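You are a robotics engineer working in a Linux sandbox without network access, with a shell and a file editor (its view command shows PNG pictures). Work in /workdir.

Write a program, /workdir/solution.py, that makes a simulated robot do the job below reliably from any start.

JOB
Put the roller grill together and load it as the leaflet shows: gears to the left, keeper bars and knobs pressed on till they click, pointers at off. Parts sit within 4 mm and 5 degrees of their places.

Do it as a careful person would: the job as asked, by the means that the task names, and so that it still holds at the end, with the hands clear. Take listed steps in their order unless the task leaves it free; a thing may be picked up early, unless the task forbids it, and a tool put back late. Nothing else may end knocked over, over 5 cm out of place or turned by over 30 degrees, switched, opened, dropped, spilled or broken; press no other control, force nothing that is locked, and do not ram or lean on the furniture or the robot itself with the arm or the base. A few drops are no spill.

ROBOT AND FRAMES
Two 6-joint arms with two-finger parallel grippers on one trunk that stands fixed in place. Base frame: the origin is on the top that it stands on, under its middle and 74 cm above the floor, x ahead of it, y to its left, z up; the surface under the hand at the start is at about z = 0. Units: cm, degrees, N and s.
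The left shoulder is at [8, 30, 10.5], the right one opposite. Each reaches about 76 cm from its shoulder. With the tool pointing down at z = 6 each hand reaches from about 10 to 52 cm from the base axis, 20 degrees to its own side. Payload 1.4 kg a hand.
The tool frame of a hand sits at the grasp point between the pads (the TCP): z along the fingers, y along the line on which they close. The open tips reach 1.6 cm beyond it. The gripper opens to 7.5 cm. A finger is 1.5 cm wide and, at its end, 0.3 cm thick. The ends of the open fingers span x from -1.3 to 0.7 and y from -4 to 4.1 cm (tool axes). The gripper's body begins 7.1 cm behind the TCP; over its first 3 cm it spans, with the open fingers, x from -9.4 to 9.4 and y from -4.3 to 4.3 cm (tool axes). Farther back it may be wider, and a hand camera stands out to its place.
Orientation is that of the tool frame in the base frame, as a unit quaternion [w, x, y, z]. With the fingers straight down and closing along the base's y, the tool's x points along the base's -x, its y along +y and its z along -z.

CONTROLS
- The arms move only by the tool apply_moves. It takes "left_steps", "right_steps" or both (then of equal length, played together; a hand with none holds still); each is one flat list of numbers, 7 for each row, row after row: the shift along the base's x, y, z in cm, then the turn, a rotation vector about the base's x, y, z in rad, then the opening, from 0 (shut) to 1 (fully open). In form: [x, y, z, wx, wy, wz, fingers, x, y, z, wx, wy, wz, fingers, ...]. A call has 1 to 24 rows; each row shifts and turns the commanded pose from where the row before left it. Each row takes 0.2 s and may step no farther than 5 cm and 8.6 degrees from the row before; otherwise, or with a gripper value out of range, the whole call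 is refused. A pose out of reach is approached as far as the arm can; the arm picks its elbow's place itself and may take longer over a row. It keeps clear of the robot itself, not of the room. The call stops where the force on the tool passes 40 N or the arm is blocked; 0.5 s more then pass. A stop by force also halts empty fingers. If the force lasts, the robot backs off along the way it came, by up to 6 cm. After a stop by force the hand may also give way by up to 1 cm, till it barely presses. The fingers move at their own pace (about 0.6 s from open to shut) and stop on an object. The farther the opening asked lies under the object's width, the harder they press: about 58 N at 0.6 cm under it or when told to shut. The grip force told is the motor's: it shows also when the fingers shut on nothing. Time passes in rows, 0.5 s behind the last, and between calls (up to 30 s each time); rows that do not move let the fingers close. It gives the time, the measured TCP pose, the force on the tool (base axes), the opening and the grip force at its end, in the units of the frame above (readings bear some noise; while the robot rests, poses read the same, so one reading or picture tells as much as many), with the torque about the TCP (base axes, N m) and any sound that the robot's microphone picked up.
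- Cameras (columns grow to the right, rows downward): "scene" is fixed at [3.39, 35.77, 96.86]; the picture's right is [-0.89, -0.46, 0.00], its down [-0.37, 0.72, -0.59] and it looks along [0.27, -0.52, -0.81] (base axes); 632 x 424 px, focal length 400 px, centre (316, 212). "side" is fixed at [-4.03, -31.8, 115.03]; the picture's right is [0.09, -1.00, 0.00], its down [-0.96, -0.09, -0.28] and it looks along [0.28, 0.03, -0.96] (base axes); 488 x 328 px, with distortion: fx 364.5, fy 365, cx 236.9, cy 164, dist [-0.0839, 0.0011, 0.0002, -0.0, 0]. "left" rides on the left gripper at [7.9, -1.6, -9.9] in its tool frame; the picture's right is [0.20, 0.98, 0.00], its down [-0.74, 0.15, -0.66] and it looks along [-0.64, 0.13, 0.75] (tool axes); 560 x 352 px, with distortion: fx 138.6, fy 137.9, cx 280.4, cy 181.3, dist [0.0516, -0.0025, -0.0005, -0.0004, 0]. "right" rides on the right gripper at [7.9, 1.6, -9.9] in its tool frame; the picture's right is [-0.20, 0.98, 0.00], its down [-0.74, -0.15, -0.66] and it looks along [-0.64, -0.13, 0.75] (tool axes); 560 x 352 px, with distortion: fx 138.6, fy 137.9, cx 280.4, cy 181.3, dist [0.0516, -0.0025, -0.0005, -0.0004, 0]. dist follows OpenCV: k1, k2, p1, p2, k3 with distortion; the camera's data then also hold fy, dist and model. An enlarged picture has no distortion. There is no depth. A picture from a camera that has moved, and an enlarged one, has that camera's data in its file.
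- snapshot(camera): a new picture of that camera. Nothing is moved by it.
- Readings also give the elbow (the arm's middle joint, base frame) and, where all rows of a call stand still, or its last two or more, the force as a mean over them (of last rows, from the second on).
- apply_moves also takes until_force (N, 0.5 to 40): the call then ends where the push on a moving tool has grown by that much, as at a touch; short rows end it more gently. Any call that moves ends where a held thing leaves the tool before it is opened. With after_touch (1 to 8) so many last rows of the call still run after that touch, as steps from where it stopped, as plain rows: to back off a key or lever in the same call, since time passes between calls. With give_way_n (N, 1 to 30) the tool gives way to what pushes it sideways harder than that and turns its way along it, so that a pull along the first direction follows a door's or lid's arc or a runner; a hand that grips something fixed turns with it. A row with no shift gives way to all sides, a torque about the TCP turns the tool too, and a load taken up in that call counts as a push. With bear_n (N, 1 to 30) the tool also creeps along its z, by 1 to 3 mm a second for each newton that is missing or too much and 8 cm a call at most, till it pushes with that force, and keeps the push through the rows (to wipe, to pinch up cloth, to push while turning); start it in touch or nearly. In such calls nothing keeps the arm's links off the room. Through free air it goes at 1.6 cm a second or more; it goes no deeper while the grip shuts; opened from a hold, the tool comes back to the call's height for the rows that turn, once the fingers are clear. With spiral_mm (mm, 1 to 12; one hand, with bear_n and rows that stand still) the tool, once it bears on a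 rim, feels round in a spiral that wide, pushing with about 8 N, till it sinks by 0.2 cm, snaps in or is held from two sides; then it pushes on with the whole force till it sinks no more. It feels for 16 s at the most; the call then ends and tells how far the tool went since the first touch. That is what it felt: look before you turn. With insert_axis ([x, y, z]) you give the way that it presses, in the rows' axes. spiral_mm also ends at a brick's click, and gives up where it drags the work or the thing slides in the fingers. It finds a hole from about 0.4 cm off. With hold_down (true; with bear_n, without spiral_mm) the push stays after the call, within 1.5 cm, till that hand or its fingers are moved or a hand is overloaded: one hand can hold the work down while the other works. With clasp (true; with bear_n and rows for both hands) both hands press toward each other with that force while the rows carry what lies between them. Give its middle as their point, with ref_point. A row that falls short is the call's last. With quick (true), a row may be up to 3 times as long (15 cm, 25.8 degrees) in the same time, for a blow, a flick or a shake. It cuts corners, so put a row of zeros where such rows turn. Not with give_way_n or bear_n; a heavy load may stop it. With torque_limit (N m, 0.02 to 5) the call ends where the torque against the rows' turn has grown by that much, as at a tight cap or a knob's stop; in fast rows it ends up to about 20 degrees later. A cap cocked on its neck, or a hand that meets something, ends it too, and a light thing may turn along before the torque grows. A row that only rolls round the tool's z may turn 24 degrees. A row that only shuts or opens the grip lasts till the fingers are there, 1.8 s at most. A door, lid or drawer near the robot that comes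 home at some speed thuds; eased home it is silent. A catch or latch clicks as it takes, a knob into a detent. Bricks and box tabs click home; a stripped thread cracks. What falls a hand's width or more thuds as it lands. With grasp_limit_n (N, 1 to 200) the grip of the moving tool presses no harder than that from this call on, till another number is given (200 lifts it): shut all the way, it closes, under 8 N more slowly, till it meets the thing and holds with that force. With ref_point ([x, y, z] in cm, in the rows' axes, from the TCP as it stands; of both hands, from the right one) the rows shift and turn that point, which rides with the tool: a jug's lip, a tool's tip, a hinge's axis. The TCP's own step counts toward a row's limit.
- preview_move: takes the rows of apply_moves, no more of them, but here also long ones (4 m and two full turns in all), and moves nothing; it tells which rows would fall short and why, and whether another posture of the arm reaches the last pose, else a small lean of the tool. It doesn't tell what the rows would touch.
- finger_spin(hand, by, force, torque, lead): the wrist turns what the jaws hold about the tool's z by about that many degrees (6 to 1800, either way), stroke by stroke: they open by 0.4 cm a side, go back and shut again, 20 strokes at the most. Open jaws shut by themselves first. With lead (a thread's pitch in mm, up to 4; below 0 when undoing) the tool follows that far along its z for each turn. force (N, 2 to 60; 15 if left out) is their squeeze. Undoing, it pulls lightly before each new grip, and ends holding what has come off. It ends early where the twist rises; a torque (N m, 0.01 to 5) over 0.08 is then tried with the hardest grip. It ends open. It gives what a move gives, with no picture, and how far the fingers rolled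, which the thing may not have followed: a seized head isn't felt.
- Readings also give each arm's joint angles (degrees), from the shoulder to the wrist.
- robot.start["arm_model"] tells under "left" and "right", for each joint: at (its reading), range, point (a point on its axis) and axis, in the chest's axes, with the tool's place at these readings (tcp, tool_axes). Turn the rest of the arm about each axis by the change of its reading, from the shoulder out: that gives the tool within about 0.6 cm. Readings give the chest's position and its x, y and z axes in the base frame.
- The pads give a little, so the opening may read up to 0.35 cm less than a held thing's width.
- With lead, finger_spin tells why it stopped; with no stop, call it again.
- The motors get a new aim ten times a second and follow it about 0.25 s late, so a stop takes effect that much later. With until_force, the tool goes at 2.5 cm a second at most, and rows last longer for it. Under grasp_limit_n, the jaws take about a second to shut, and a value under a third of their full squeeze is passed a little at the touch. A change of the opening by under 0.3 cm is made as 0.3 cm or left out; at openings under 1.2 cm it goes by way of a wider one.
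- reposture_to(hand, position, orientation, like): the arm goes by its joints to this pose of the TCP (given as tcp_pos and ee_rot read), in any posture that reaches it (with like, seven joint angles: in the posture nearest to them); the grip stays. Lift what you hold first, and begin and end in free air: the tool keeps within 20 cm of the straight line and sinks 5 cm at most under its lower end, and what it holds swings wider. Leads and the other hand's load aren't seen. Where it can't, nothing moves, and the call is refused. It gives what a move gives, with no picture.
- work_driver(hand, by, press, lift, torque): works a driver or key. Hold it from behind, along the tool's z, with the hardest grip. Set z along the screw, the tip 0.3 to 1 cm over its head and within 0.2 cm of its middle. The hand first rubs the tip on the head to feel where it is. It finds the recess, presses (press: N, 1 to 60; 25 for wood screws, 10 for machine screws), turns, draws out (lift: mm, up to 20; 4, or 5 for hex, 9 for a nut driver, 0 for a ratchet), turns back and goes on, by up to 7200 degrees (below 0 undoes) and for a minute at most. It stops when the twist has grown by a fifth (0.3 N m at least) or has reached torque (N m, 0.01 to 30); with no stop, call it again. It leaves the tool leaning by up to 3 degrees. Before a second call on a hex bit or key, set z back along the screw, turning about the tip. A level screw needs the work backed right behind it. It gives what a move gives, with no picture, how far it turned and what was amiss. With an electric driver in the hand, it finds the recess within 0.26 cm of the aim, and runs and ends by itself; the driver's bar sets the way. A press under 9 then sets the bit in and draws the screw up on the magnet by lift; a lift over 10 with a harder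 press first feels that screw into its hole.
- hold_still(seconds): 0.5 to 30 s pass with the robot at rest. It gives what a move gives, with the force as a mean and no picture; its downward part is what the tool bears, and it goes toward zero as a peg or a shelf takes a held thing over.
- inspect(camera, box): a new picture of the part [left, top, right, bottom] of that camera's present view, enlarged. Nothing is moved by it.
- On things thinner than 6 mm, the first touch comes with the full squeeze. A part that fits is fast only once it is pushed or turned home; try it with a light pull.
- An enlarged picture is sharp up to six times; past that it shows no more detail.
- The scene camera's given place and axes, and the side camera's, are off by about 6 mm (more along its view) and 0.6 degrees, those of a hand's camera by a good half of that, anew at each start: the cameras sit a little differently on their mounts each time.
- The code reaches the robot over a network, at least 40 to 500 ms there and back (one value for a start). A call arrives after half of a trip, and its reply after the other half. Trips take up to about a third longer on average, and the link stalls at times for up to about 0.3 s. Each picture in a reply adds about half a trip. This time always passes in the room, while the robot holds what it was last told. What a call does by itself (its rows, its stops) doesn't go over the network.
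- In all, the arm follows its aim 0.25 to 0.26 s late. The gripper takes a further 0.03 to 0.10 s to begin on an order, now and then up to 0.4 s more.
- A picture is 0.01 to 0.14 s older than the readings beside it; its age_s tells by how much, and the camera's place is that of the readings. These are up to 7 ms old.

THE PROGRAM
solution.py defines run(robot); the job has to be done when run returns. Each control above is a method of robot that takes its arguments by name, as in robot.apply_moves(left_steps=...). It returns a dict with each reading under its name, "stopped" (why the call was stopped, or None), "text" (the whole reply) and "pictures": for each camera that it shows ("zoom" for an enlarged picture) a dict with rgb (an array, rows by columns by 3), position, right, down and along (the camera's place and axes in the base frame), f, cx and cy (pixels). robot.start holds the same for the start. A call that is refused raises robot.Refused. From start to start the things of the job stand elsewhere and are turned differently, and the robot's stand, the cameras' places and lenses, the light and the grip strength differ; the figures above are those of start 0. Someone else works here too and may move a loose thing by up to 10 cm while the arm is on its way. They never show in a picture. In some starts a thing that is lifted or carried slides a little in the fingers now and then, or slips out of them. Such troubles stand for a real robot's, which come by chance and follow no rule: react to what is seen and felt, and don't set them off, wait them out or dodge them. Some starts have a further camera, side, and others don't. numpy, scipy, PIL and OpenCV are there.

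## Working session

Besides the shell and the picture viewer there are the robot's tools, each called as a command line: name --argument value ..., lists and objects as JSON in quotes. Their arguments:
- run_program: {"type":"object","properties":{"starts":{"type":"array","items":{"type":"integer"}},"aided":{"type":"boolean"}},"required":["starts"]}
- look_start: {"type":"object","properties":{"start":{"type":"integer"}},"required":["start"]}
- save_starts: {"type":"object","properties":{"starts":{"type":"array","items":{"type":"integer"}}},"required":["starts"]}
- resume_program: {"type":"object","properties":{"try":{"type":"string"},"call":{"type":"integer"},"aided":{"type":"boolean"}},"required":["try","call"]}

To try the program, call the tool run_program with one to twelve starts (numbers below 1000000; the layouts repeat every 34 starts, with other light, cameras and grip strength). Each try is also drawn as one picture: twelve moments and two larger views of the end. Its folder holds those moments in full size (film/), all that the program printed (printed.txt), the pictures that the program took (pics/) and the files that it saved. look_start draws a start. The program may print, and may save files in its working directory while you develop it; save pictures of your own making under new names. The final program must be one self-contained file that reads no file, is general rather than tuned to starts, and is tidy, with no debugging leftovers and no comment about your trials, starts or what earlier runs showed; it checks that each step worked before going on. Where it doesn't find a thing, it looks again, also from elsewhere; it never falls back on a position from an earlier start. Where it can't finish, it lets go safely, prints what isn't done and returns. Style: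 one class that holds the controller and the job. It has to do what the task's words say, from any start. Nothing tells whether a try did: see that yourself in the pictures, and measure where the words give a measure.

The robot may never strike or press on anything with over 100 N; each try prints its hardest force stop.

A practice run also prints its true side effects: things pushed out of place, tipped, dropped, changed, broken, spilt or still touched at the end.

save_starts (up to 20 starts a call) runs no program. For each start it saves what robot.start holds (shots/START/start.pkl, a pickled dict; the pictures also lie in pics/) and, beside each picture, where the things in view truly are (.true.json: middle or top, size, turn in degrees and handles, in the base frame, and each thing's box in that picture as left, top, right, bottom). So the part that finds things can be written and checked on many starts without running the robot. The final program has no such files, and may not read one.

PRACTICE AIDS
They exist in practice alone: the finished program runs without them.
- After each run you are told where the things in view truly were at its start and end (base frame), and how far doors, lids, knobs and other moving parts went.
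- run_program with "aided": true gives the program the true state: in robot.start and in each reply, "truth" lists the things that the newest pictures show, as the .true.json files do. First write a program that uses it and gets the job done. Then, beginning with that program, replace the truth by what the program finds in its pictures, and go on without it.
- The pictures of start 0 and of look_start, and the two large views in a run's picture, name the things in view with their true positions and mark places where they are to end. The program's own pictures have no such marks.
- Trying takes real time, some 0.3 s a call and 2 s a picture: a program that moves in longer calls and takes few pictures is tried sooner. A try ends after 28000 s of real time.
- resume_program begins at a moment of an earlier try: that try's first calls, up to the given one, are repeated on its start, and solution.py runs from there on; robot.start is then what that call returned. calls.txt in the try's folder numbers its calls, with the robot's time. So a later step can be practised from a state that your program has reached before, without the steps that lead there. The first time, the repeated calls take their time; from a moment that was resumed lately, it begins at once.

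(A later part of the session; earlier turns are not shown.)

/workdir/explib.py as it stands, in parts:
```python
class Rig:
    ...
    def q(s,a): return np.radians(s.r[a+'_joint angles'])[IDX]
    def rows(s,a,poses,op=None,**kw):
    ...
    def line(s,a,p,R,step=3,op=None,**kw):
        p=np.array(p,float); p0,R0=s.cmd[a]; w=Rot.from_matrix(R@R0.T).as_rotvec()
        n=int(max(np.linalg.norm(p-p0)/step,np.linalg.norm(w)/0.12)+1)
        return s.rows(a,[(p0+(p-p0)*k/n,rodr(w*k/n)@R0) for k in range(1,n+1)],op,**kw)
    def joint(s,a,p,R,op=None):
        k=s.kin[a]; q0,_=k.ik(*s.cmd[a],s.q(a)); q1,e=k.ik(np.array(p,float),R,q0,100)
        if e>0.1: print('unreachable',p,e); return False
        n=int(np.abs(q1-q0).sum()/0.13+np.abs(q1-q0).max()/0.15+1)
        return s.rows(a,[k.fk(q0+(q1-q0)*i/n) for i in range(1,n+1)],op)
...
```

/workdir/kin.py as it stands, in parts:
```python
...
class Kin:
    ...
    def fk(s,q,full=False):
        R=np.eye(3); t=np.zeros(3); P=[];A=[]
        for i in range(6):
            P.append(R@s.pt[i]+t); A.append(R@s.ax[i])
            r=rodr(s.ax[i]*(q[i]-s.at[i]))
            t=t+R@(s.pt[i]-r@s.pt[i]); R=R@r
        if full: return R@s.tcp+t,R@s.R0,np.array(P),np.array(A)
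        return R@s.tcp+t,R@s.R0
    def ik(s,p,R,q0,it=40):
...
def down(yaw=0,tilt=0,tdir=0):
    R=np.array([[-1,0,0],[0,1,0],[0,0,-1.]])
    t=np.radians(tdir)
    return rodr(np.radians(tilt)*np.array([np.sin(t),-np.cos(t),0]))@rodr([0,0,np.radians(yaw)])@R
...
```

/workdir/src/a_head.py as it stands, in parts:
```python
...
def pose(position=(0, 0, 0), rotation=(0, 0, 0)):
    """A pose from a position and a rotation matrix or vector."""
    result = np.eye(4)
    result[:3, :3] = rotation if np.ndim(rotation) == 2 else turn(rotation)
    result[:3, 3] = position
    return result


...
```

View /workdir/m.png

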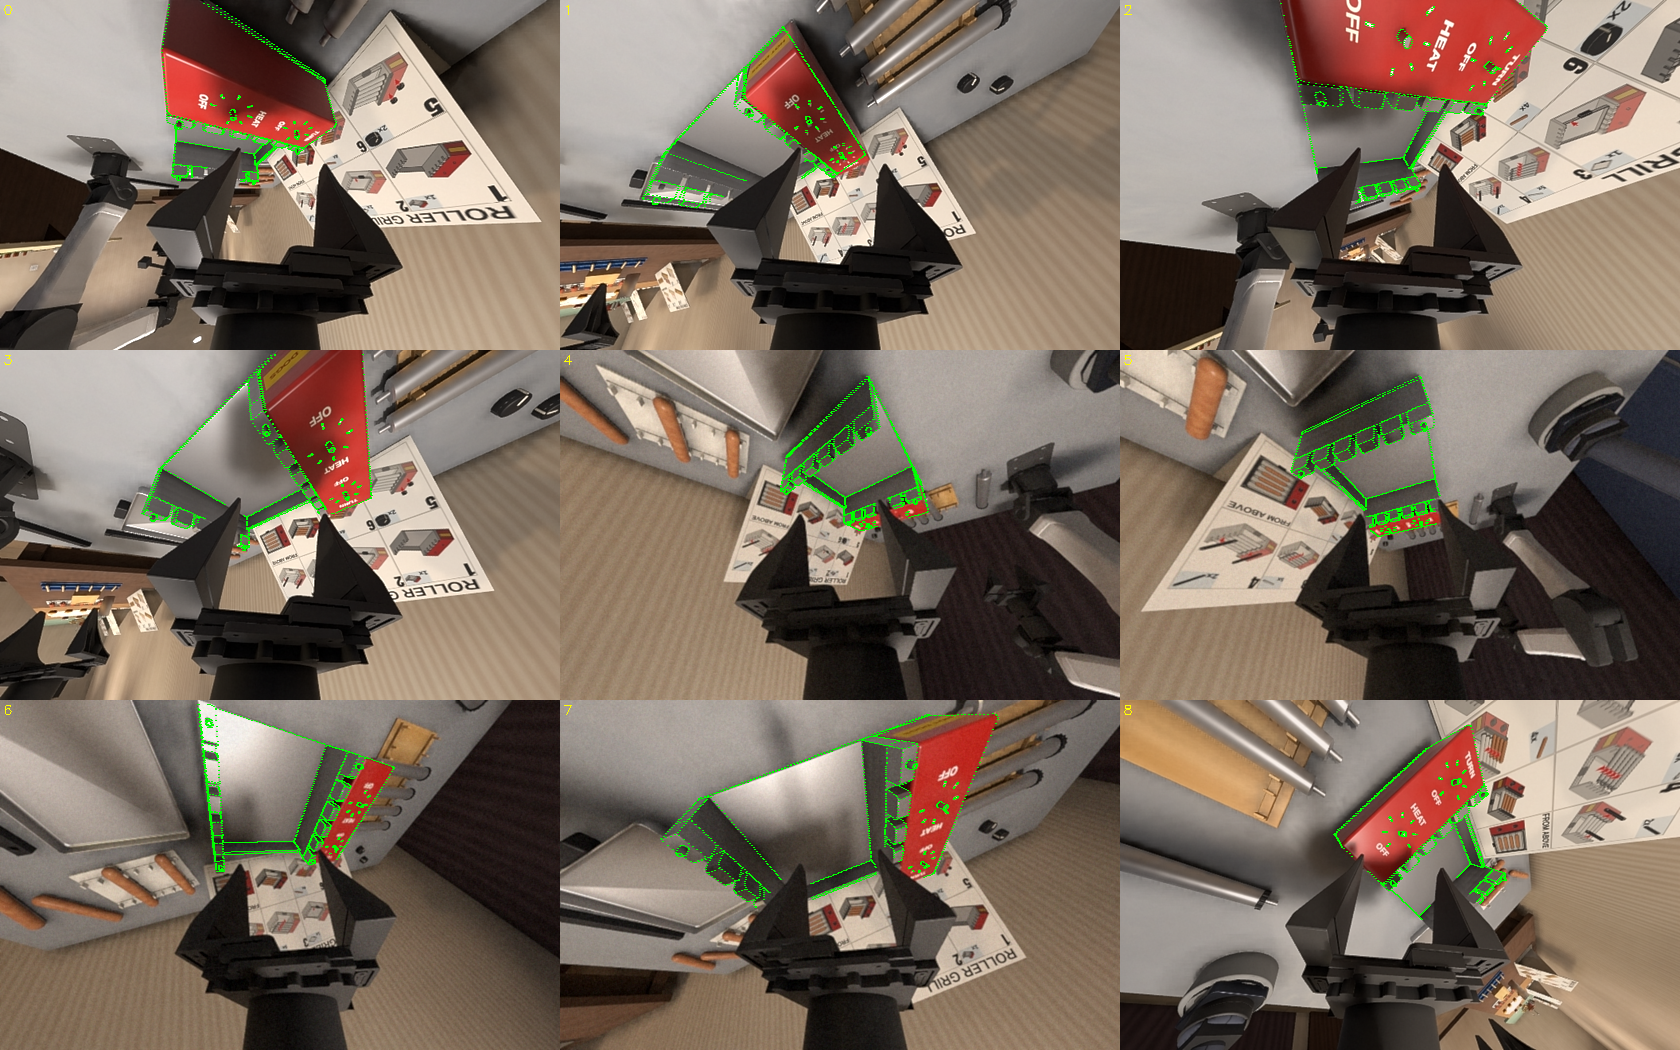

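```bash
cd /workdir; ls; cat e4.py; cat explib.py; cat mkexp.sh
```

```text
cal1.pkl
cal9.pkl
e1.py
e2.py
e3.py
e4.py
explib.py
gp.pkl
kin.py
lg.py
m.png
m2.png
mkexp.sh
montage.py
pfit.py
pics
plot.py
runs
shots
solution.py
src
start0
t1.py
t2.py
t3.py
t4.py
t5.py
t6.py
truth.py
vis0.py
def run(robot):
    g=Rig(robot); a='left'; k=g.kin[a]; rec=[]
    g.line(a,[40,29,18],down(0,20)); g.joint(a,[40,8,16],down(-10,28,-33))
    q0,_=k.ik(*g.cmd[a],g.q(a))
    def go(seq,tag):
        g.rows(a,[k.fk(q0+np.radians(d)) for d in seq])
        qr,_=k.ik(*g.pose(a),g.q(a))
        rec.append(dict(tag=tag,c=np.ones(6)*seq[-1],q=np.degrees(g.q(a)-q0),q2=np.degrees(qr-q0),F=g.r[a+'_contact_force'],t=g.r['time'],p=g.pose(a)[0]-k.fk(q0)[0]))
    sg=np.array([1,1,1,-1,1,1.])
    for d in np.r_[np.arange(0,3,0.2),np.arange(3,-3,-0.2),np.arange(-3,3,0.5),np.arange(3,-3,-1.),np.arange(-3,0.1,0.2)]: go([d*sg],'ramp')
    for i in range(6): go([0*sg]*10,'rest')
    rng=np.random.default_rng(0)
    for amps in ([2,1.8,1.6,1.4,1.2,1.0,0.8,0.6,0.4,0.2],[1.6,1.4,1.2,1.0,0.8],):
      for rep in (1,2):
        for t in range(4):
            go([rng.choice([-4,4],6)*0.5]*2,'away')
            go([A*sg*(-1)**i*np.array([.45,1,1,1,1,.8]) for i,A in enumerate(amps) for _ in range(rep)]+[0*sg],f'dither{len(amps)}_{rep}')
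    pickle.dump(rec,open('rec.pkl','wb'))
class Rig:
    def __init__(s,robot):
        s.robot=robot; s.r=robot.start
        s.kin={a:Kin(robot.start,a) for a in ('left','right')}
        s.cmd={a:s.pose(a) for a in s.kin}; s.op={a:1.0 for a in s.kin}
        s.log=[]
    def pose(s,a): return np.array(s.r[a+'_tcp_pos']),quat(s.r[a+'_ee_rot'])
    def q(s,a): return np.radians(s.r[a+'_joint angles'])[IDX]
    def rows(s,a,poses,op=None,**kw):
        if op is not None: s.op[a]=op
        p0,R0=s.cmd[a]; out=[]
        for p,R in poses:
            out.append([*(p-p0),*Rot.from_matrix(R@R0.T).as_rotvec(),s.op[a]]); p0,R0=p,R
        for i in range(0,len(out),24):
            s.r=s.robot.apply_moves(**{a+'_steps':[float(x) for r in out[i:i+24] for x in r]},**kw)
            if s.r['stopped']: print('STOP',s.r['stopped']); s.cmd[a]=s.pose(a); return False
        s.cmd[a]=(p0,R0); return True
    def line(s,a,p,R,step=3,op=None,**kw):
        p=np.array(p,float); p0,R0=s.cmd[a]; w=Rot.from_matrix(R@R0.T).as_rotvec()
        n=int(max(np.linalg.norm(p-p0)/step,np.linalg.norm(w)/0.12)+1)
        return s.rows(a,[(p0+(p-p0)*k/n,rodr(w*k/n)@R0) for k in range(1,n+1)],op,**kw)
    def joint(s,a,p,R,op=None):
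        k=s.kin[a]; q0,_=k.ik(*s.cmd[a],s.q(a)); q1,e=k.ik(np.array(p,float),R,q0,100)
        if e>0.1: print('unreachable',p,e); return False
        n=int(np.abs(q1-q0).sum()/0.13+np.abs(q1-q0).max()/0.15+1)
        return s.rows(a,[k.fk(q0+(q1-q0)*i/n) for i in range(1,n+1)],op)
    def shot(s,cam,box=None,tag=''):
        r=s.robot.inspect(camera=cam,box=[int(b) for b in box]) if box is not None else s.robot.snapshot(camera=cam)
        pic=r['pictures']['zoom' if box is not None else cam]
        s.log.append(dict(cam=cam,pic=pic,tag=tag,r={k:v for k,v in s.r.items() if k not in('pictures','text')},cmd=dict(s.cmd)))
        return pic
    def save(s): pickle.dump(dict(log=s.log,start=s.robot.start),open('log.pkl','wb'))
def proj(pic,P):
    d=np.atleast_2d(P)-pic['position']; z=d@pic['along']
    return np.c_[pic['cx']+pic['f']*(d@pic['right'])/z,pic['cy']+pic['f']*(d@pic['down'])/z]
def aim(a,cam_pos,target,roll=0):
    """tool pose with given camera position looking roughly at target"""
    pass
#!/bin/bash
( sed '/^if __name__/,$d' kin.py; cat explib.py; cat $1 ) > solution.py
```

```bash
cd /workdir; cat kin.py; cat src/a_head.py; cat src/b_shapes.py
```

```text
import numpy as np, pickle
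from scipy.spatial.transform import Rotation as Rot
def rodr(v):
    v=np.asarray(v,float); a=np.linalg.norm(v)
    if a<1e-12: return np.eye(3)
    k=v/a; K=np.array([[0,-k[2],k[1]],[k[2],0,-k[0]],[-k[1],k[0],0]])
    return np.eye(3)+np.sin(a)*K+(1-np.cos(a))*K@K
def quat(q): return Rot.from_quat([q[1],q[2],q[3],q[0]]).as_matrix()
IDX=[0,1,3,4,5,6]
class Kin:
    def __init__(s,start,side):
        m=start['arm_model'][side]
        C=np.array(start['chest axes']).T; c=np.array(start['chest position'])
        s.at=np.radians(m['at'])[IDX]; s.rng=np.radians(m['range'])[IDX]
        s.pt=np.array(m['point'])[IDX]@C.T+c
        s.ax=np.array(m['axis'])[IDX]@C.T; s.ax/=np.linalg.norm(s.ax,axis=1)[:,None]
        s.tcp=C@np.array(m['tcp'])+c
        U,_,V=np.linalg.svd(C@np.array(m['tool_axes']).T); s.R0=U@V
    def fk(s,q,full=False):
        R=np.eye(3); t=np.zeros(3); P=[];A=[]
        for i in range(6):
            P.append(R@s.pt[i]+t); A.append(R@s.ax[i])
            r=rodr(s.ax[i]*(q[i]-s.at[i]))
            t=t+R@(s.pt[i]-r@s.pt[i]); R=R@r
        if full: return R@s.tcp+t,R@s.R0,np.array(P),np.array(A)
        return R@s.tcp+t,R@s.R0
    def ik(s,p,R,q0,it=40):
        q=np.array(q0,float)
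        for k in range(it):
            p1,R1,P,A=s.fk(q,True)
            e=np.r_[p-p1,20*Rot.from_matrix(R@R1.T).as_rotvec()]
            if np.linalg.norm(e)<1e-3: break
            J=np.r_[np.cross(A,p1-P).T,20*A.T]
            d=np.linalg.solve(J.T@J+0.5*np.eye(6),J.T@e)
            d*=min(1,0.5/np.abs(d).max())
            q=np.clip(q+d,s.rng[:,0],s.rng[:,1])
        return q,np.linalg.norm(e)
def down(yaw=0,tilt=0,tdir=0):
    R=np.array([[-1,0,0],[0,1,0],[0,0,-1.]])
    t=np.radians(tdir)
    return rodr(np.radians(tilt)*np.array([np.sin(t),-np.cos(t),0]))@rodr([0,0,np.radians(yaw)])@R
if __name__=='__main__':
    np.set_printoptions(precision=2,suppress=True,linewidth=150)
    for st in (0,1,5):
      d=pickle.load(open(f'shots/{st}/start.pkl','rb'))
      for side in ('left','right'):
        k=Kin(d,side)
        p,R,P,A=k.fk(np.radians([0,0,90,0,90,0]),True)
        print(side,p,'\n',np.c_[P,A],'\n',R) if st==0 else print(p)
    k=Kin(d,'left')
    for z in (1,6,11,16,22,30):
        o=[]
        for tilt in (-30,-15,0,10,20,30,45,60,90):
            ok=[r for r in range(0,85) if (lambda x: x[1]<0.05)(k.ik(np.array([6+r,30,z]),down(0,tilt),k.at))]
            o.append((tilt,min(ok),max(ok)) if ok else None)
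        print(z,o)
"""Puts the roller grill together and loads it: pan, rollers, keeper bars, knobs, bratwursts.

Lengths are in cm, angles in radians unless named otherwise, and poses are 4 x 4 matrices.
The grill's frame has x to its right, y to its back and z up, with the origin under its middle.
"""
import itertools
from types import SimpleNamespace as Record

import cv2
import numpy as np
from scipy import ndimage
from scipy.spatial import ConvexHull
from scipy.spatial.transform import Rotation

X, Y, Z = np.eye(3)
BRIGHT, DARK, REDDISH, ANY = (0.58, 0.58, 0.58), (-0.58, -0.58, -0.58), (0.9, -0.45, -0.45), (0, 0, 0)


def turn(vector):
    """The rotation matrix of a rotation vector."""
    return cv2.Rodrigues(np.asarray(vector, float))[0]


def turn_vector(matrix):
    return Rotation.from_matrix(matrix).as_rotvec()


def pose(position=(0, 0, 0), rotation=(0, 0, 0)):
    """A pose from a position and a rotation matrix or vector."""
    result = np.eye(4)
    result[:3, :3] = rotation if np.ndim(rotation) == 2 else turn(rotation)
    result[:3, 3] = position
    return result


def inverse(frame):
    return pose(-frame[:3, 3] @ frame[:3, :3], frame[:3, :3].T)


def carry(frame, points):
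    return np.asarray(points) @ frame[:3, :3].T + frame[:3, 3]


def twist(frame):
    """Position and rotation vector of a pose, as six numbers."""
    return np.r_[frame[:3, 3], turn_vector(frame[:3, :3])]


def untwist(numbers):
    return pose(numbers[:3], numbers[3:6])


def unit(vectors):
    return vectors / np.maximum(np.linalg.norm(vectors, axis=-1, keepdims=True), 1e-9)


def box(xs, ys, zs):
    return np.array(list(itertools.product(xs, ys, zs)), float)


def lathe(profile, axis=2, at=(0, 0, 0), sides=24):
    """Points of a body of revolution; the profile lists (place along the axis, radius)."""
    angles = (np.arange(sides) + 0.5) * 2 * np.pi / sides
    points = [(radius * np.cos(a), radius * np.sin(a), along) for along, radius in profile for a in angles]
    return np.roll(points, axis + 1, axis=1) + at


def rounded(xs, ys, zs, radius):
    """Points of a box with rounded edges."""
    ball = unit(np.array([d for d in itertools.product((-1, -0.41, 0, 0.41, 1), repeat=3) if max(map(abs, d)) == 1]))
    corners = box(*[(low + radius, high - radius) for low, high in (xs, ys, zs)])
    return (corners[:, None] + radius * ball).reshape(-1, 3)


def make_shape(solids, spacing=0.3):
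    """A union of convex solids, each given as (points, tone): its faces and samples along its edges.

    The tone says how the solid's colour differs from what lies around it.
    """
    planes, starts, rows, balls = [], [], [], []
    for points, tone in solids:
        hull = ConvexHull(points)
        starts.append(sum(map(len, planes)))
        planes.append(np.unique(hull.equations.round(4), axis=0))
        middle = (points.min(0) + points.max(0)) / 2
        balls.append(np.r_[middle, np.linalg.norm(points - middle, axis=1).max()])
        for face, corner in itertools.product(range(len(hull.simplices)), range(3)):
            other = hull.neighbors[face, corner]
            first, second = hull.equations[[face, other], :3]
            if other < face or first @ second > 0.9995:
                continue
            a, b = points[np.delete(hull.simplices[face], corner)]
            length = np.linalg.norm(b - a)
            count = int(length / spacing) + 1
            rows += [np.r_[a + (b - a) * (k + 0.5) / count, (b - a) / count, first, second, tone] for k in range(count)]
    rows = np.array(rows)
    return Record(solids=planes, planes=np.vstack(planes), starts=np.array(starts), balls=np.array(balls),
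                  points=rows[:, 0:3], steps=rows[:, 3:6], first=rows[:, 6:9], second=rows[:, 9:12],
                  tones=rows[:, 12:15], corners=np.vstack([points for points, _ in solids]))


def hidden(shape, eye, points, grow=-0.03):
    """Which points the shape hides from the eye; all in the shape's frame."""
    rays = points - eye
    lengths = np.linalg.norm(rays, axis=1)
    ways = rays / lengths[:, None]
    result = np.zeros(len(points), bool)
    for planes, ball in zip(shape.solids, shape.balls):
        along = np.clip(ways @ (ball[:3] - eye), 0, lengths)
        near = np.flatnonzero((np.linalg.norm(eye + ways * along[:, None] - ball[:3], axis=1) < ball[3] + max(grow, 0)) & ~result)
        outside = planes[:, :3] @ eye + planes[:, 3] - grow
        slope = rays[near] @ planes[:, :3].T
        crossing = -outside / np.where(np.abs(slope) < 1e-9, 1e-9, slope)
        enters = np.where(slope <= -1e-9, crossing, 0).max(1, initial=0)
        leaves = np.where(slope > -1e-9, crossing, 1).min(1, initial=1)
        result[near] = enters < leaves
    return result


FLOOR, WALL_TOP, PANEL_TOP, SLOT_FLOOR, PITCH, BAY_MIDDLE = 1.2, 10.0, 10.05, 7.36, 3.6, 3.8
WALLS = (-6.5, 14.1)
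SHAFTS = ((-11.0, 5.4), (-11.0, -4.2))


def grill_solids():
    solids = [(box((-14.8, 14.8), (-10.5, 10.5), (0.55, FLOOR)), ANY),
              (rounded((-14.8, -7.2), (-10.5, 10.5), (FLOOR, PANEL_TOP), 0.45), REDDISH),
              (box((-5.8, 13.4), (9.85, 10.5), (FLOOR, 4.95)), ANY)]
    for middle in WALLS:
        xs = (middle - 0.69, middle + 0.69)
        solids.append((box(xs, (-10.5, 10.5), (FLOOR, SLOT_FLOOR)), ANY))
        for k in range(-3, 3):
            foot = np.clip((k * PITCH + 0.45, (k + 1) * PITCH - 0.45), -10.3, 10.3)
            outer = np.abs(foot) > 10
            foot = np.where(outer, np.sign(foot) * 10.5, foot)
            top = np.where(outer, foot, foot + (0.28, -0.28))
            solids.append((np.vstack([box(xs, foot, (SLOT_FLOOR, WALL_TOP - 0.38)), box(xs, top, (WALL_TOP,))]), ANY))
        solids += [(lathe([(WALL_TOP, 0.3), (10.67, 0.3), (10.92, 0.18)], at=(middle, y, 0), sides=16), ANY) for y in (-9.3, 9.3)]
    for x, y in SHAFTS:
        solids.append((lathe([(PANEL_TOP, 0.28), (11.08, 0.28)], at=(x, y, 0), sides=16), np.negative(REDDISH)))
        tick = box((1.88, 2.37), (-0.06, 0.06), (-0.001, 0.001))
        solids += [(carry(pose((x, y, PANEL_TOP), -Z * (k + 2) * np.pi / 4), tick), (0, 0.7, 0.7)) for k in range(7)]
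    return solids


def pan_solids():
    walls = [box((-8.7, 8.7), (y - 0.05, y + 0.05), (-1.1, 0.77)) for y in (-8.52, 10.35)]
    walls += [box((x - 0.05, x + 0.05), (-8.1, 9.95), (-1.1, 0.77)) for x in (-9.1, 9.1)]
    return [(wall, ANY) for wall in walls] + [(rounded((-2.2, 2.2), (-10.4, -8.6), (-1.15, 1.22), 0.3), DARK)]


def roller_solids():
    return [(lathe([(-8.6, 1.31), (9.15, 1.31), (9.3, 1.16)], 0), ANY), (lathe([(-9.3, 1.52), (-8.6, 1.52)], 0), DARK),
            (lathe([(-10.8, 0.34), (-9.3, 0.34)], 0, sides=16), ANY), (lathe([(9.3, 0.34), (10.8, 0.34)], 0, sides=16), ANY)]


def keeper_solids():
    holes = [lathe([(z - 0.001, 0.44), (z + 0.001, 0.44)], at=(0, y, 0), sides=16) for y in (-9.3, 9.3) for z in (-0.69, 0.69)]
    return [(points, DARK) for points in [box((-0.8, 0.8), (-10.5, 10.5), (-0.69, 0.69))] + holes]


def knob_solids():
    return [(lathe([(-1, 1.57), (0, 1.57), (0.78, 1.53), (0.92, 1.47), (0.98, 1.33)]), DARK),
            (box((-0.125, 0.125), (-1.36, -0.17), (0.98, 0.99)), BRIGHT),
            (box((-0.125, 0.125), (-1.62, -1.4), (-0.84, 0.76)), BRIGHT)]


def bratwurst_solids():
    caps = [(end * (5.6 + 1.1 * np.sin(a)), 1.07 * np.cos(a)) for end in (-1, 1) for a in np.radians([0, 20, 40, 60, 80])]
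    return [(lathe(caps, 0), REDDISH)]


def finger_solids(width):
    """The two blades of a gripper that is open by this width, in its tool frame."""
    tip = box((-0.8, 0.7), (0.03, 0.28), (1.45,))
    neck = box((-2.4, 0.7), (0.04, 0.54), (-0.6,))
    root = box((-6.5, 0.7), (0.36, 2.46), (-5.35,))
    return [((np.vstack(piece) + Y * width / 2) * (1, side, 1), DARK) for side in (-1, 1) for piece in ((tip, neck), (neck, root))]


def gripper_solids(width):
    body = [box((-9.4, 0.8), (-width / 2 - 2.7, width / 2 + 2.7), (-7.3, -5.35)), box((-9.4, 0.4), (-5.2, 5.2), (-10, -7.3)),
            lathe([(-22, 3), (-10, 3)], at=(-4.4, 0, 0), sides=8)]
    return finger_solids(width) + [(points, DARK) for points in body]
```

```bash
cd /workdir; cat vis0.py; cat lg.py; cat plot.py; cat montage.py; cat truth.py
```

```text
exec(open('/workdir/src/a_head.py').read())
def make_view(pic):
    R=np.array([pic['right'],pic['down'],pic['along']],float).T
    U,_,V=np.linalg.svd(R)
    img=pic['rgb'].astype(np.float32)+25
    return Record(eye=pose(pic['position'],U@V),f=pic['f'],centre=np.array([pic['cx'],pic['cy']])-0.5,rgb=pic['rgb'],img=cv2.GaussianBlur(img,(0,0),0.7))
def project(view,P):
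    return view.centre+view.f*P[:,:2]/np.maximum(P[:,2:],1e-3)
def outline(view,shape,T,screens=()):
    eye=inverse(T)[:3,3]; to=eye-shape.points
    a=(to*shape.first).sum(1)>0; b=(to*shape.second).sum(1)>0
    rim=a!=b
    idx=np.flatnonzero(rim|(a&b&((shape.first*shape.second).sum(1)<0.75)))
    P=carry(T,shape.points[idx]); uv=project(view,P); h,w=view.img.shape[:2]
    ok=(P[:,2]>1.5)&(uv>3).all(1)&(uv<[w-4,h-4]).all(1)
    idx=idx[ok]; idx=idx[~hidden(shape,eye,shape.points[idx])]
    for s,F,grow in screens:
        G=inverse(F); idx=idx[~hidden(s,G[:3,3],carry(G@T,shape.points[idx]),grow)]
    return idx,rim[idx]
def measure(view,shape,T,idx,rim,reach):
    P=carry(T,shape.points[idx]); uv=project(view,P)
    t=project(view,P+shape.steps[idx]@T[:3,:3].T*0.1)-uv; L=np.linalg.norm(t,axis=1)*10; t=unit(t)
    n=np.c_[-t[:,1],t[:,0]]
    out=project(view,P+0.02*(shape.first[idx]+shape.second[idx])@T[:3,:3].T)-uv
    n*=np.where((out*n).sum(1)<0,-1,1)[:,None]
    s=np.arange(-reach-1,reach+2,dtype=float)
    prof=0
    for k in (-1,0,1):
        g=(uv[:,None]+n[:,None]*s[None,:,None]+(t*k*np.clip(L/3,0.5,2.5)[:,None])[:,None]).astype(np.float32)
        prof=prof+cv2.remap(view.img,g[...,0],g[...,1],cv2.INTER_LINEAR,borderMode=cv2.BORDER_REPLICATE)/3
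    d=(prof[:,:-2]-prof[:,2:])/ndimage.uniform_filter1d(prof.mean(2),7,axis=1)[:,1:-1,None]
    tone=shape.tones[idx]*rim[:,None]
    st=np.where(tone.any(1)[:,None],np.maximum(np.einsum('nkc,nc->nk',d,tone),0),np.linalg.norm(d,axis=2))
    l,c,r=st[:,:-2],st[:,1:-1],st[:,2:]
    peak=(c>l)&(c>=r)
    off=s[2:-2]+np.where(peak,0.5*(l-r)/np.minimum(l-2*c+r,-1e-9),0)
    w=np.where(peak,c**2/(c**2+0.08**2),0)*(0.3+0.7*c/(c.max(1,keepdims=True)+1e-9))
    return Record(P=P,uv=uv,n=n,off=off,w=w,size=np.minimum(L/4,1))
def jac(view,m,T):
    # d(residual px)/d(twist in object frame)
    P=m.P; g=view.f/P[:,2:]*np.c_[m.n,-(m.n*P[:,:2]).sum(1)/P[:,2]]
    g=g@T[:3,:3]; p=carry(inverse(T),P)
    return np.c_[g,np.cross(p,g)],g
def assign(m,shift,sig):
    w=m.w*np.exp(-0.5*((m.off-shift[:,None])/sig)**2); tot=w.sum(1)
    return (w*m.off).sum(1)/(tot+1e-9),tot/(tot+0.15)
def fit(view,shape,T0,prior,sigmas=(8,5,3,2,1.3,1),screens=(),T=None):
    T=T0.copy() if T is None else T
    for sig in sigmas:
        idx,rim=outline(view,shape,T,screens)
        if len(idx)<10: return None
        m=measure(view,shape,T,idx,rim,int(3*sig)+2); J,g=jac(view,m,T)
        e0=twist(inverse(T0)@T); x=np.zeros(6)
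        for it in range(8):
            tg,c=assign(m,J@x,sig); w=c*m.size/sig**2/4
            H=J.T@(J*w[:,None]); x=np.linalg.solve(H+prior,J.T@(w*tg)-prior@e0)
        T=T@untwist(x)
    m.idx=idx; m.res=tg-J@x; m.c=c; m.J=J; m.g=g
    return Record(T=T,H=H,score=(c*m.size).sum()/m.size.sum(),m=m)
def draw(view,shape,T,screens=(),z=1,img=None,col=(0,255,0)):
    idx,rim=outline(view,shape,T,screens)
    im=cv2.resize(np.ascontiguousarray(view.rgb[:,:,::-1]),None,fx=z,fy=z,interpolation=cv2.INTER_CUBIC) if img is None else img
    for u in (project(view,carry(T,shape.points[idx]))+0.5)*z: im[int(u[1]),int(u[0]):int(u[0])+2]=col
    return im
GP=dict(x0=-14.8,xr=-7.2,xl=-5.6,xi=13.2,x1=14.8,H=10.0,Hr=10.0,hp=0.6,pitch=3.5,sw=0.4,zb=7.8,ch=0.3,hb=4.5,yb=10.0,yp=9.4,rp=0.28,hpin=0.9,xs=-11,ys0=-4.5,ys1=4.5,rs=0.3,hs=11.1,t0=2.0,t1=2.5,rr=0.3,chz=0.3,xrr=-7.2,x0r=-14.8,yr=10.5)
def grill_solids(p):
    p=Record(**p); S=[(box((p.x0,p.x1),(-10.5,10.5),(0,p.hp)),ANY),(rounded((p.x0r,p.xrr),(-p.yr,p.yr),(p.hp,p.Hr),p.rr),REDDISH),(box((p.xl,p.xi),(p.yb,10.5),(p.hp,p.hb)),ANY)]
    for xs in ((p.xr,p.xl),(p.xi,p.x1)):
        S.append((box(xs,(-10.5,10.5),(p.hp,p.zb)),ANY))
        for k in range(6):
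            a,b=(k-3)*p.pitch+p.sw,(k-2)*p.pitch-p.sw; a2,b2=a+p.ch,b-p.ch
            if k==0: a=a2=-10.5
            if k==5: b=b2=10.5
            S.append((np.vstack([box(xs,(a,b),(p.zb,p.H-p.chz)),box(xs,(a2,b2),(p.H,))]),ANY))
        for y in (-p.yp,p.yp): S.append((lathe([(p.H,p.rp),(p.H+p.hpin-0.25,p.rp),(p.H+p.hpin,p.rp-0.12)],at=(np.mean(xs),y,0),sides=16),ANY))
    for y in (p.ys0,p.ys1):
        S.append((lathe([(p.Hr,p.rs),(p.hs,p.rs)],at=(p.xs,y,0),sides=16),(-0.9,0.45,0.45)))
        for k in range(7):
            S.append((carry(pose((p.xs,y,0),(0,0,-np.pi/2-k*np.pi/4)),box((p.t0,p.t1),(-0.06,0.06),(p.Hr-0.001,p.Hr+0.001))),(0,0.7,0.7)))
    return S
import pickle, numpy as np, cv2
from montage import montage
def load(d): return pickle.load(open(f'/workdir/runs/{d}/log.pkl','rb'))
def bgr(p): return np.ascontiguousarray(p['rgb'][:,:,::-1])
import numpy as np, cv2
def plot(series,size=(300,400),title='',xl=None,yl=None):
    h,w=size; im=np.full((h,w,3),255,np.uint8)
    xs=np.hstack([s[0] for s in series]); ys=np.hstack([s[1] for s in series])
    x0,x1=xl or (xs.min(),xs.max()); y0,y1=yl or (ys.min(),ys.max())
    f=lambda x,y:(int(30+(x-x0)/(x1-x0+1e-9)*(w-40)),int(h-20-(y-y0)/(y1-y0+1e-9)*(h-40)))
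    for lo,hi,ax in((x0,x1,0),(y0,y1,1)):
        st=10**np.floor(np.log10((hi-lo+1e-9)/2.5)); st*=1 if (hi-lo)/st<12 else 2
        for v in np.arange(np.ceil(lo/st)*st,hi+1e-9,st):
            a,b=(f(v,y0),f(v,y1)) if ax==0 else (f(x0,v),f(x1,v)); cv2.line(im,a,b,(220,220,220))
            cv2.putText(im,'%g'%round(v,3),(a[0]-8,a[1]+14) if ax==0 else (0,a[1]+4),0,0.35,(0,0,0))
    for s,c in zip(series,[(200,0,0),(0,0,220),(0,150,0),(150,0,150),(0,140,200),(0,0,0)]*5):
        P=[f(x,y) for x,y in zip(*s[:2])]
        for i,p in enumerate(P):
            cv2.circle(im,p,2,c,-1)
            if i and len(s)<3: cv2.line(im,P[i-1],p,c)
    cv2.putText(im,title,(60,12),0,0.45,(0,0,0)); return im
import sys, cv2, numpy as np
def montage(files, out, cols=3, scale=1.0, labels=None):
    ims=[cv2.imread(f) if isinstance(f,str) else f for f in files]
    ims=[cv2.resize(i,None,fx=scale,fy=scale,interpolation=cv2.INTER_AREA if scale<1 else cv2.INTER_CUBIC) for i in ims]
    h=max(i.shape[0] for i in ims); w=max(i.shape[1] for i in ims)
    rows=(len(ims)+cols-1)//cols
    M=np.zeros((rows*h,cols*w,3),np.uint8)
    for k,i in enumerate(ims):
        M[(k//cols)*h:(k//cols)*h+i.shape[0],(k%cols)*w:(k%cols)*w+i.shape[1]]=i
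        lab=labels[k] if labels else (files[k][-40:] if isinstance(files[k],str) else str(k))
        cv2.putText(M,str(lab),((k%cols)*w+3,(k//cols)*h+14),0,0.45,(0,255,255),1)
    cv2.imwrite(out,M)
if __name__=='__main__':
    montage(sys.argv[4:],sys.argv[1],int(sys.argv[2]),float(sys.argv[3]))
import json,pickle,glob,os
def truth(s):
    th={}
    for f in glob.glob(f'/workdir/shots/{s}/pics/*.true.json'):
        for t in json.load(open(f))['things']:
            th[(t['name'],tuple(t['centre']))]=t
    by={}
    for (n,c),t in sorted(th.items()): by.setdefault(n,[]).append(t)
    return by
```

```bash
cd /workdir; cat > e4.py <<'EOF'
def run(robot):
    g=Rig(robot); a='left'; k=g.kin[a]; rec=[]
    g.line(a,[40,29,18],down(0,20)); g.joint(a,[40,8,16],down(-10,28,-33))
    q0,_=k.ik(*g.cmd[a],g.q(a))
    def go(seq,tag,**kw):
        g.rows(a,[k.fk(q0+np.radians(d)) for d in seq],**kw)
        qr,_=k.ik(*g.pose(a),g.q(a))
        rec.append(dict(tag=tag,c=np.ones(6)*seq[-1],q=np.degrees(g.q(a)-q0),q2=np.degrees(qr-q0),F=g.r[a+'_contact_force'],t=g.r['time'],p=g.pose(a)[0]-k.fk(q0)[0]))
    sg=np.array([1,1,1,-1,1,1.])
    try:
        for d in np.r_[np.arange(0,3,0.2),np.arange(3,-3,-0.2),np.arange(-3,3,0.5),np.arange(3,-3,-1.),np.arange(-3,0.1,0.2)]: go([d*sg],'ramp')
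        for i in range(6): go([0*sg]*10,'rest')
        rng=np.random.default_rng(0)
        for amps in ([1.8,1.6,1.4,1.2,1.0,0.8,0.6,0.4,0.2],[1.6,1.4,1.2,1.0,0.8],):
          for rep in (1,2):
            for t in range(4):
                go([rng.choice([-4,4],6)*0.5]*2,'away',quick=True)
                go([0*sg]+[A*sg*(-1)**i*np.array([.45,1,1,1,1,.8]) for i,A in enumerate(amps) for _ in range(rep)]+[0*sg],f'dither{len(amps)}_{rep}',quick=True)
    finally:
        pickle.dump(rec,open('rec.pkl','wb'))
EOF
./mkexp.sh e4.py
```

```text
(no output)
```

run_program --starts '[9,2]'

```text
start 9: the program ran to its end; ended at 176 s after 119 calls; force stops 0; side effects: none; picture: runs/009_start9/film.png
truly, at the start (base frame, cm): roller grill middle [34.6, -3.8, 5.6], turned -98.0 degrees; drip pan middle [29.7, -32.3, 1.2], turned -89.0 degrees; steel roller middle [15.0, 29.6, 1.4], turned -98.0 degrees; steel roller middle [28.2, 25.9, 2.7], turned -94.0 degrees; steel roller middle [33.0, 25.5, 2.7], turned -94.0 degrees; steel roller middle [37.8, 25.2, 2.7], turned -94.0 degrees; steel roller middle [42.5, 24.8, 2.7], turned -94.0 degrees; bratwurst middle [49.4, -28.7, 2.1], turned 9.0 degrees; bratwurst middle [50.6, -55.3, 1.1], turned 165.0 degrees; bratwurst middle [50.7, -37.4, 2.1], turned 9.0 degrees; bratwurst middle [54.9, -48.4, 1.1], turned -153.0 degrees; keeper bar middle [29.5, -46.2, 0.7], turned -84.0 degrees; dial knob middle [54.1, 31.8, 1.0], turned -117.0 degrees; keeper bar middle [8.5, -52.6, 0.7], turned 54.0 degrees; dial knob middle [60.7, 38.3, 1.0], turned -22.0 degrees; roller rest middle [33.0, 25.5, 1.4], turned -94.0 degrees
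truly, at the end (base frame, cm): roller grill middle [34.6, -3.8, 5.6], turned -98.0 degrees; drip pan middle [29.7, -32.3, 1.2], turned -89.0 degrees; steel roller middle [15.0, 29.6, 1.4], turned -98.0 degrees; steel roller middle [28.2, 25.9, 2.7], turned -94.0 degrees; steel roller middle [33.0, 25.5, 2.7], turned -94.0 degrees; steel roller middle [37.8, 25.2, 2.7], turned -94.0 degrees; steel roller middle [42.5, 24.8, 2.7], turned -94.0 degrees; bratwurst middle [49.4, -28.7, 2.1], turned 9.0 degrees; bratwurst middle [50.6, -55.3, 1.1], turned 165.0 degrees; bratwurst middle [50.7, -37.4, 2.1], turned 9.0 degrees; bratwurst middle [54.9, -48.4, 1.1], turned -153.0 degrees; keeper bar middle [29.5, -46.2, 0.7], turned -84.0 degrees; dial knob middle [54.1, 31.8, 1.0], turned -117.0 degrees; keeper bar middle [8.5, -52.6, 0.7], turned 54.0 degrees; dial knob middle [60.7, 38.3, 1.0], turned -22.0 degrees; sausage board middle [50.4, -35.2, 1.1], turned 9.0 degrees

start 2: the program ran to its end; ended at 167 s after 119 calls; force stops 0; side effects: none; picture: runs/009_start2/film.png
truly, at the start (base frame, cm): roller grill middle [37.1, 0.0, 5.6], turned -95.0 degrees; drip pan middle [27.0, -28.1, 1.2], turned -90.0 degrees; steel roller middle [25.5, 33.8, 2.7], turned -89.0 degrees; steel roller middle [30.3, 33.8, 2.7], turned -89.0 degrees; steel roller middle [35.1, 33.9, 2.7], turned -89.0 degrees; steel roller middle [39.9, 33.9, 2.7], turned -89.0 degrees; steel roller middle [44.7, 34.0, 2.7], turned -89.0 degrees; bratwurst middle [52.4, -25.1, 2.1], turned -4.0 degrees; bratwurst middle [65.0, -28.0, 1.1], turned -77.0 degrees; bratwurst middle [52.1, -47.8, 1.1], turned -142.0 degrees; bratwurst middle [51.4, -38.2, 2.1],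 turned -4.0 degrees; keeper bar middle [32.5, -39.8, 0.7], turned -90.0 degrees; dial knob middle [54.4, 42.0, 1.0], turned -93.0 degrees; keeper bar middle [33.1, -51.1, 0.7], turned -58.0 degrees; dial knob middle [62.8, 39.5, 1.0], turned -157.0 degrees; roller rest middle [35.1, 33.9, 1.4], turned -89.0 degrees
truly, at the end (base frame, cm): roller grill middle [31.9, 6.4, 5.6], turned -92.0 degrees; drip pan middle [27.0, -28.1, 1.2], turned -90.0 degrees; steel roller middle [25.5, 33.8, 2.7], turned -89.0 degrees; steel roller middle [30.3, 33.8, 2.7], turned -89.0 degrees; steel roller middle [35.1, 33.9, 2.7], turned -89.0 degrees; steel roller middle [39.9, 33.9, 2.7], turned -89.0 degrees; steel roller middle [44.7, 34.0, 2.7], turned -89.0 degrees; bratwurst middle [52.4, -25.1, 2.1], turned -4.0 degrees; bratwurst middle [65.0, -28.0, 1.1], turned -77.0 degrees; bratwurst middle [52.1, -47.8, 1.1], turned -142.0 degrees; bratwurst middle [51.4, -38.2, 2.1], turned -4.0 degrees; keeper bar middle [32.5, -39.8, 0.7], turned -90.0 degrees; dial knob middle [54.4, 42.0, 1.0], turned -93.0 degrees; keeper bar middle [33.1, -51.1, 0.7], turned -58.0 degrees; dial knob middle [62.8, 39.5, 1.0], turned -157.0 degrees; sausage board middle [51.9, -31.7, 1.1], turned -4.0 degrees
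```

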